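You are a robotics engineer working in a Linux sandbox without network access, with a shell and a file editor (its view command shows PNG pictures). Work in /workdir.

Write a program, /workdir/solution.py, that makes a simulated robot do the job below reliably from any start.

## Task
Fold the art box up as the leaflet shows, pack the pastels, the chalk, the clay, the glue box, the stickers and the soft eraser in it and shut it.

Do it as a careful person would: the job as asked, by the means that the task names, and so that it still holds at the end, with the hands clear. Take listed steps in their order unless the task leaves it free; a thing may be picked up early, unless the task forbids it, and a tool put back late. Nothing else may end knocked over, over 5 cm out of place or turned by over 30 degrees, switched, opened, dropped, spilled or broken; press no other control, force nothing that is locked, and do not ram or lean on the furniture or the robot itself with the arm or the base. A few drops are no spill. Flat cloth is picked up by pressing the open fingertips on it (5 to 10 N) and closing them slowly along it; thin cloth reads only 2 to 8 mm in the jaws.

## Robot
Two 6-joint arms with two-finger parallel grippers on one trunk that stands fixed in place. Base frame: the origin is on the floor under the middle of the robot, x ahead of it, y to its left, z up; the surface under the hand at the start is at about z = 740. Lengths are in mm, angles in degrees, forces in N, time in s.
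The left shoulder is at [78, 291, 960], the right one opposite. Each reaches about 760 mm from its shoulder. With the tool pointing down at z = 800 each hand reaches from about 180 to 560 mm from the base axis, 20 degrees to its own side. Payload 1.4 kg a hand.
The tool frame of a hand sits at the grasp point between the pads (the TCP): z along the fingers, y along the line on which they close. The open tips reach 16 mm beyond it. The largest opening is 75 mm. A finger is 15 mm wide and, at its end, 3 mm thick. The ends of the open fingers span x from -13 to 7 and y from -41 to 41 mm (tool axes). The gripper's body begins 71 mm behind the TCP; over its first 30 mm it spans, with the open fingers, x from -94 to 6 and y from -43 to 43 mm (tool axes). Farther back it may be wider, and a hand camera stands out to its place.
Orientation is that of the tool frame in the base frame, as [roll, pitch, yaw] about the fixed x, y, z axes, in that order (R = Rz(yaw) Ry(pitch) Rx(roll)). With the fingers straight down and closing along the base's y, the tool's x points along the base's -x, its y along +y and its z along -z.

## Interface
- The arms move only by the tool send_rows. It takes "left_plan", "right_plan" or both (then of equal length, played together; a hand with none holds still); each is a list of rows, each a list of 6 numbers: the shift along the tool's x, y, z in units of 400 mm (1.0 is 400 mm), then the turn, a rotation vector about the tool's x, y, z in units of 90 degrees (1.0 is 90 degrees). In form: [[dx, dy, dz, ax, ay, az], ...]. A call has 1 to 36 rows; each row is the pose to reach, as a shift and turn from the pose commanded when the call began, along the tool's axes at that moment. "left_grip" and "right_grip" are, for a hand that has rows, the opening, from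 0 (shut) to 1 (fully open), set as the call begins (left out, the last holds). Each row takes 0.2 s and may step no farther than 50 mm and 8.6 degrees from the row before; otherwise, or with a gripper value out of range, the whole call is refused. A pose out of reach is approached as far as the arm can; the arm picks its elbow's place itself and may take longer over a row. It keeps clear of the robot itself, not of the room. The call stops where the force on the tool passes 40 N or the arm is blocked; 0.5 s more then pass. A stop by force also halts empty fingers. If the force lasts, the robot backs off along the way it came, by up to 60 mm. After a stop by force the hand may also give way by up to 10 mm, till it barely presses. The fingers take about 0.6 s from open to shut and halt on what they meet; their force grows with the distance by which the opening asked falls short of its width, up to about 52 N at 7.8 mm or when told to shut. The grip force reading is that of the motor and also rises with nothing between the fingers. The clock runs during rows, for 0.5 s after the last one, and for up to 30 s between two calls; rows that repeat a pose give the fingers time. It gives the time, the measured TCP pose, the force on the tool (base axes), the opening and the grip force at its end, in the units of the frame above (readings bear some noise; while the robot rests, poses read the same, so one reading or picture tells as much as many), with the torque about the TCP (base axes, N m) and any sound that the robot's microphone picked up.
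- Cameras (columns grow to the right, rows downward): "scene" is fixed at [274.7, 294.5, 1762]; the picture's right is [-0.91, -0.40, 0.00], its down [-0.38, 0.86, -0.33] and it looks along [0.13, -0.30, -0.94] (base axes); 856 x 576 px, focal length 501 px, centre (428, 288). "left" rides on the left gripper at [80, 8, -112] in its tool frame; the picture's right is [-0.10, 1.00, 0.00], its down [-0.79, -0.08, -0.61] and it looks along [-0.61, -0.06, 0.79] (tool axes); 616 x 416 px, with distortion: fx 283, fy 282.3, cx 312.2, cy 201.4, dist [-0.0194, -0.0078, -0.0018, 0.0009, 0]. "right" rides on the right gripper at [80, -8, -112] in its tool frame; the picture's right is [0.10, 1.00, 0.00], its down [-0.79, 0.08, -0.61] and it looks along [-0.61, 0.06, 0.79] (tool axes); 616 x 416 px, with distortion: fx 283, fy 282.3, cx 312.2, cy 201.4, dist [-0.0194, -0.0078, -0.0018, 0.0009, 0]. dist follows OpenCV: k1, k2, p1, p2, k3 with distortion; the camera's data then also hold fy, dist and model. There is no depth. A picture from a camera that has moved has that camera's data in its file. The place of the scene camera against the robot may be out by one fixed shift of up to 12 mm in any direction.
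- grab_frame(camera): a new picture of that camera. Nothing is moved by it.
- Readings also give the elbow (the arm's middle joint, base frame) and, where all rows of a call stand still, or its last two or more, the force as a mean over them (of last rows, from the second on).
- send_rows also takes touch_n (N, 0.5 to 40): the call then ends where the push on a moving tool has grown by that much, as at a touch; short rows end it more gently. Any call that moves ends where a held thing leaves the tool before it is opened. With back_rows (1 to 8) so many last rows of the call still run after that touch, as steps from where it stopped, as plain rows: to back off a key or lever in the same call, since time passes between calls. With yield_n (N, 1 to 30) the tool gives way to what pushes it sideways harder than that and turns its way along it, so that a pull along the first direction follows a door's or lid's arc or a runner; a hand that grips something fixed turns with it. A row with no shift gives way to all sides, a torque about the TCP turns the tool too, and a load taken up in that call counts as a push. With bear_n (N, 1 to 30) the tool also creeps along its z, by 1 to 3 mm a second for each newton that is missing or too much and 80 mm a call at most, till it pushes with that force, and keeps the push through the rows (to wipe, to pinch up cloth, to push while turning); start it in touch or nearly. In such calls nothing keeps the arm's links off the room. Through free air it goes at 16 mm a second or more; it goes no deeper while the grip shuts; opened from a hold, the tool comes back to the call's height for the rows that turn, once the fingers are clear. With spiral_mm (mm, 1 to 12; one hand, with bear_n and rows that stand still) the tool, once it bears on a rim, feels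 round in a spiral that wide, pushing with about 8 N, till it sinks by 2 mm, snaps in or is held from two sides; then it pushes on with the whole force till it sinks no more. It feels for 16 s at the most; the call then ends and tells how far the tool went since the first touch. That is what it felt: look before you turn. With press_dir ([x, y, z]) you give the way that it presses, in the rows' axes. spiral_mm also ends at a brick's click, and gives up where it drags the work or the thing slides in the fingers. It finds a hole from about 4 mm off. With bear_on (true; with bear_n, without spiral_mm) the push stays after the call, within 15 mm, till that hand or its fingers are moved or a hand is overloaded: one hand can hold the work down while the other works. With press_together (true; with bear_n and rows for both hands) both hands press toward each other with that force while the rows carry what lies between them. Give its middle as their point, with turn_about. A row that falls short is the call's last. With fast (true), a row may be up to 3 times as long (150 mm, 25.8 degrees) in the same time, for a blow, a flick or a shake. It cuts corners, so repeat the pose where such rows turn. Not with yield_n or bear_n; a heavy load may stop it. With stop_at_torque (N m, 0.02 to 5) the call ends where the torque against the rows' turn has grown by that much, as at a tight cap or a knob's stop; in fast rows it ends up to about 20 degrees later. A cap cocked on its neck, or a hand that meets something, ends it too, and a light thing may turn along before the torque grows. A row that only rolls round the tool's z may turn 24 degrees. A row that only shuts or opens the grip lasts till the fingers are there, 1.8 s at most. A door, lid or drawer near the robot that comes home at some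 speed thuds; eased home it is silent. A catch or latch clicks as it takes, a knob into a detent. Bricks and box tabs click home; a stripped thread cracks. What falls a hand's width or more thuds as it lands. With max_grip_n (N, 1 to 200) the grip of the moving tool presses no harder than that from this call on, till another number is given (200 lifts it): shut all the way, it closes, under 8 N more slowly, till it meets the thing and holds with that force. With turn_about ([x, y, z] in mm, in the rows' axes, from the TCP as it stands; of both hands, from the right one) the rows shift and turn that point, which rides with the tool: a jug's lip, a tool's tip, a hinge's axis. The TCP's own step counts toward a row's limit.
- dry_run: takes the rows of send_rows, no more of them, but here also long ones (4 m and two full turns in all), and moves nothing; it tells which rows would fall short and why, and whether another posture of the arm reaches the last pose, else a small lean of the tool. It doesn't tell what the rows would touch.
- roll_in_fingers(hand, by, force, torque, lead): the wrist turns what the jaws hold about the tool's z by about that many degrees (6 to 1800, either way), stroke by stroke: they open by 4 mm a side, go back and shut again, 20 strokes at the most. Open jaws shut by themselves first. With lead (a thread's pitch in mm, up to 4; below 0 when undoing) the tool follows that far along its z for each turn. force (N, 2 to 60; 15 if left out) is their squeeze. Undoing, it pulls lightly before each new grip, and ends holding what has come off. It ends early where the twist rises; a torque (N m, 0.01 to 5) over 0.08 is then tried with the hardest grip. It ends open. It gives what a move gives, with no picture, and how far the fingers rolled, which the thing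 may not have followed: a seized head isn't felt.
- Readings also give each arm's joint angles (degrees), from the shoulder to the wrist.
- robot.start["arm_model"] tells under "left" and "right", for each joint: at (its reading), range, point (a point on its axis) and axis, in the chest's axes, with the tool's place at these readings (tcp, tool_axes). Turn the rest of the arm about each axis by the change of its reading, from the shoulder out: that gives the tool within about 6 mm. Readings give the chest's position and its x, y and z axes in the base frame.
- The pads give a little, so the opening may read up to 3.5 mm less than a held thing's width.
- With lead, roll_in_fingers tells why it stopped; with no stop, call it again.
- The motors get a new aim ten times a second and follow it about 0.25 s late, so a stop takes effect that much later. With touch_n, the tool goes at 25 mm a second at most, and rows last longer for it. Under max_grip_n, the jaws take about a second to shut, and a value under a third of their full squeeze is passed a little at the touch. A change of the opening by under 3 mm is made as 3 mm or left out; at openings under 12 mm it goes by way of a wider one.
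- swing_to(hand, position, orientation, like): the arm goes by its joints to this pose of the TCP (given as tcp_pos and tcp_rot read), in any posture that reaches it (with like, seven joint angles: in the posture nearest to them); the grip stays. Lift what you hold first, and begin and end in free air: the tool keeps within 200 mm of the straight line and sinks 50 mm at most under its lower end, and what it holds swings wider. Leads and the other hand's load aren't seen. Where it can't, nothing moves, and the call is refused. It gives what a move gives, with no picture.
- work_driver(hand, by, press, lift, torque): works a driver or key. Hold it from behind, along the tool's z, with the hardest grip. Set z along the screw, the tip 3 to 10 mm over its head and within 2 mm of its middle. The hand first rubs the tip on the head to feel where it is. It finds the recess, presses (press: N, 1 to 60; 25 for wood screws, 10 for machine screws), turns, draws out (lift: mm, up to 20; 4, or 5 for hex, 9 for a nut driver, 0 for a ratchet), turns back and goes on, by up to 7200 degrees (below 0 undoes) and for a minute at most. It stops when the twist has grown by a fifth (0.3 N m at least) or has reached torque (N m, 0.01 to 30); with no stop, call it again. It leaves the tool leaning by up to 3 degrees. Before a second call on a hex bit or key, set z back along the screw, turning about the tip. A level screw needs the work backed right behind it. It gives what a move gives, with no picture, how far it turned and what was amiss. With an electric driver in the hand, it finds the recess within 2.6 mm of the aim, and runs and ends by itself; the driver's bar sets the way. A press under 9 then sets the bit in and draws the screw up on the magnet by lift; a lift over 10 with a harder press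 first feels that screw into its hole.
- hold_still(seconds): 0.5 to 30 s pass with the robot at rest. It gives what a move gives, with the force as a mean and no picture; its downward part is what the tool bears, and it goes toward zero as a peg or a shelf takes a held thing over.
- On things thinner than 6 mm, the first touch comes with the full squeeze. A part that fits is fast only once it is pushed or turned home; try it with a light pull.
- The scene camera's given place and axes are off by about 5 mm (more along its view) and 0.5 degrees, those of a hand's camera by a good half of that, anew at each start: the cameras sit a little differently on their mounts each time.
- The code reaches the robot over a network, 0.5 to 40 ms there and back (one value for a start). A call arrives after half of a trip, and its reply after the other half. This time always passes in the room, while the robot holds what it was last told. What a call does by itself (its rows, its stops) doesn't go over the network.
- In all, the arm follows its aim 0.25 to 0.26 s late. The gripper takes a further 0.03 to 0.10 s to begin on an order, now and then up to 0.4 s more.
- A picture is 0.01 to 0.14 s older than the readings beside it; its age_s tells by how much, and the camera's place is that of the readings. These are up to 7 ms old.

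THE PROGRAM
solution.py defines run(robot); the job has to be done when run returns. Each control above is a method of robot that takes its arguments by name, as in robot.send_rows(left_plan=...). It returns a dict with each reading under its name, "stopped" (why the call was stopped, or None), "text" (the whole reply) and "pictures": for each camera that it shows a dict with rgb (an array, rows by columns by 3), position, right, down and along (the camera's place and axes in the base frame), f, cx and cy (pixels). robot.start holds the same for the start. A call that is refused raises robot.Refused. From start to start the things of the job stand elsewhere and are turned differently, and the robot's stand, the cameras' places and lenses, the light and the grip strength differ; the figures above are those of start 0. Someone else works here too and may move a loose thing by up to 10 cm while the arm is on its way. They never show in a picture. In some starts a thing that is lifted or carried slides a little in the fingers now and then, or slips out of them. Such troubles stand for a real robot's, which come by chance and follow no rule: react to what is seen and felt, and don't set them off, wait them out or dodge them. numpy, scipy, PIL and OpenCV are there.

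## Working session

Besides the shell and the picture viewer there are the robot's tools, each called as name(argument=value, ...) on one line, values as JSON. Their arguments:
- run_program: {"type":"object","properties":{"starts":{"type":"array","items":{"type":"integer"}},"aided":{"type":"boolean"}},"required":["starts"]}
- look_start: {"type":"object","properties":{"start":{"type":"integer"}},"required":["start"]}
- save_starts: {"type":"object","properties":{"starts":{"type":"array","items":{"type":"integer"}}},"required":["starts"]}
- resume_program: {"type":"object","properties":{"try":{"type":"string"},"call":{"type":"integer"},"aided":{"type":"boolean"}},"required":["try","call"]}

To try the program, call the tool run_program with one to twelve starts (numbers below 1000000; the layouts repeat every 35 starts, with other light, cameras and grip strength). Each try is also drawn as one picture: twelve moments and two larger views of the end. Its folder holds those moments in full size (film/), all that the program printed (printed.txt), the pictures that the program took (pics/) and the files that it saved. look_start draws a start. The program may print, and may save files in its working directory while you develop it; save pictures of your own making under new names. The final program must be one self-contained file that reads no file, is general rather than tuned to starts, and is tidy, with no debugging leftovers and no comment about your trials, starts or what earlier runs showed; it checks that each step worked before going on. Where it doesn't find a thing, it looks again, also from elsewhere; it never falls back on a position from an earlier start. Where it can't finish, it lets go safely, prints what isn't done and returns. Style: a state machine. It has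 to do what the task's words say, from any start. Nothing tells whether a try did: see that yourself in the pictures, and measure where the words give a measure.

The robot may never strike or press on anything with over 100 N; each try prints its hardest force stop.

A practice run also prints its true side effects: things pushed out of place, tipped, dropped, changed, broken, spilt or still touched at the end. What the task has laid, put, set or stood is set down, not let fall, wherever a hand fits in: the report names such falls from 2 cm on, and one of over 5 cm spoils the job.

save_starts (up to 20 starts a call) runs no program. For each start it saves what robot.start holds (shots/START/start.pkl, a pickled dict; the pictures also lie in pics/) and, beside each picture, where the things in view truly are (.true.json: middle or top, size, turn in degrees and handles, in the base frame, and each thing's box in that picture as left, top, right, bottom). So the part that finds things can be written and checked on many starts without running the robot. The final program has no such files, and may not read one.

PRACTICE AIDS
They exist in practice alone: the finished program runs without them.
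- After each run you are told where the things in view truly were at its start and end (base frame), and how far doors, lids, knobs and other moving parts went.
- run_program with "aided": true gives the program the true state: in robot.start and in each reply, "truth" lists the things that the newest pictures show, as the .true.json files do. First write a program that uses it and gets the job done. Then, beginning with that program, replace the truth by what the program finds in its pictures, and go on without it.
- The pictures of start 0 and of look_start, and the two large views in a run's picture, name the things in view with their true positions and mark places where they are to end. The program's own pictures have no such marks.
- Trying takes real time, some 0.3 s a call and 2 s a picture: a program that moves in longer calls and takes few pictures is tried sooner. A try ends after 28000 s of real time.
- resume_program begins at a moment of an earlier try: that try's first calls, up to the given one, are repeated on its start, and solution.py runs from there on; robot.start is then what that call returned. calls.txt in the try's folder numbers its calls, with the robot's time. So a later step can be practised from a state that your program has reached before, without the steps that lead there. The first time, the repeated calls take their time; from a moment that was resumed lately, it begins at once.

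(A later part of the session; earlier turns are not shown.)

View /tmp/w.png

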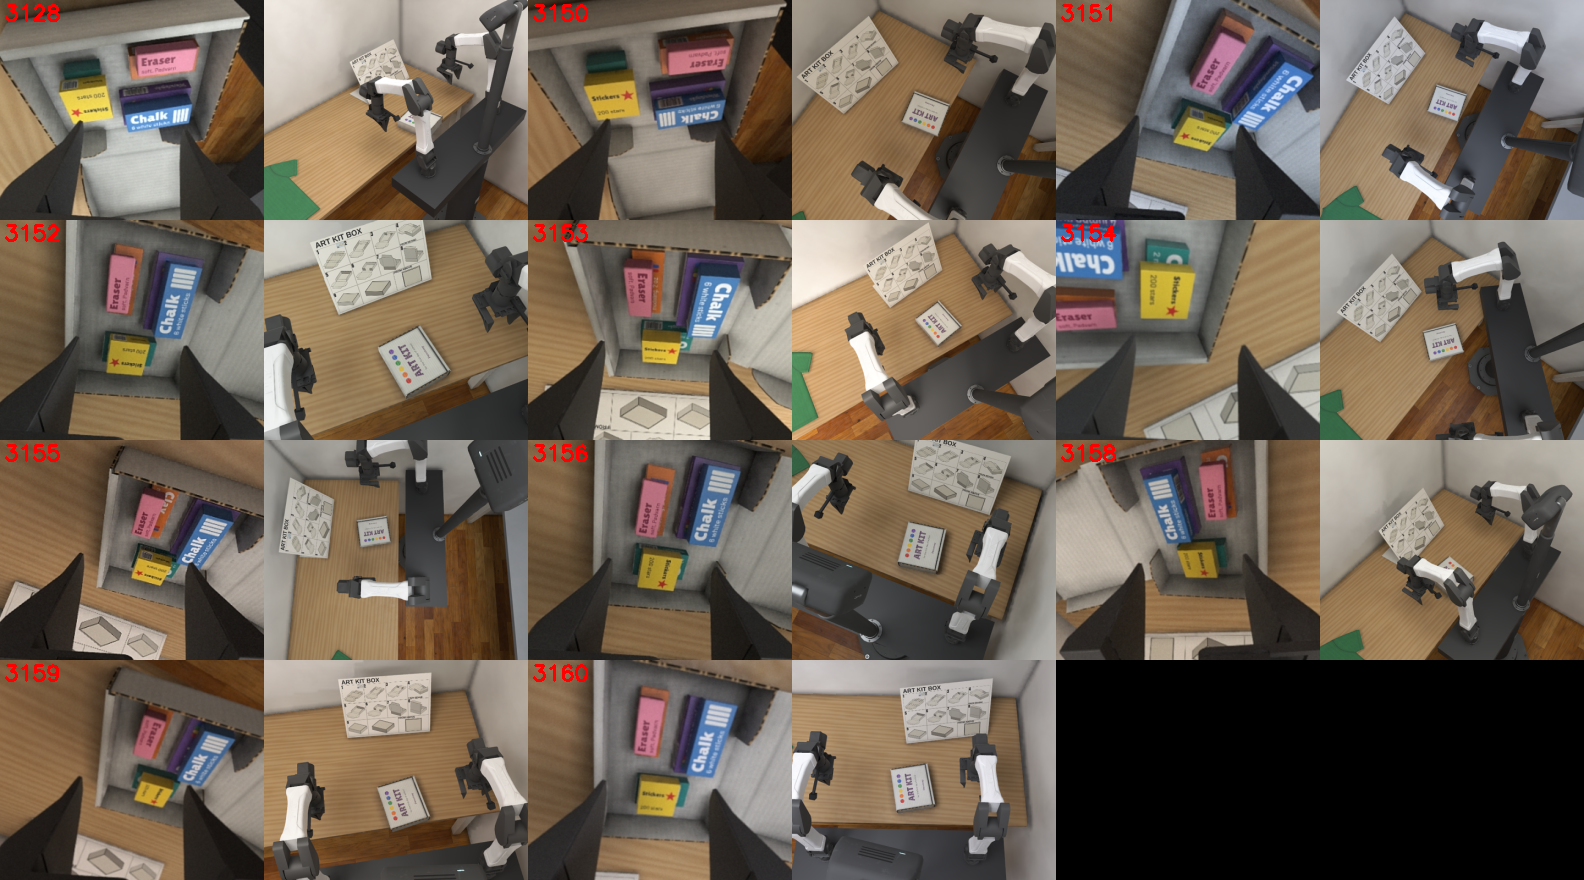

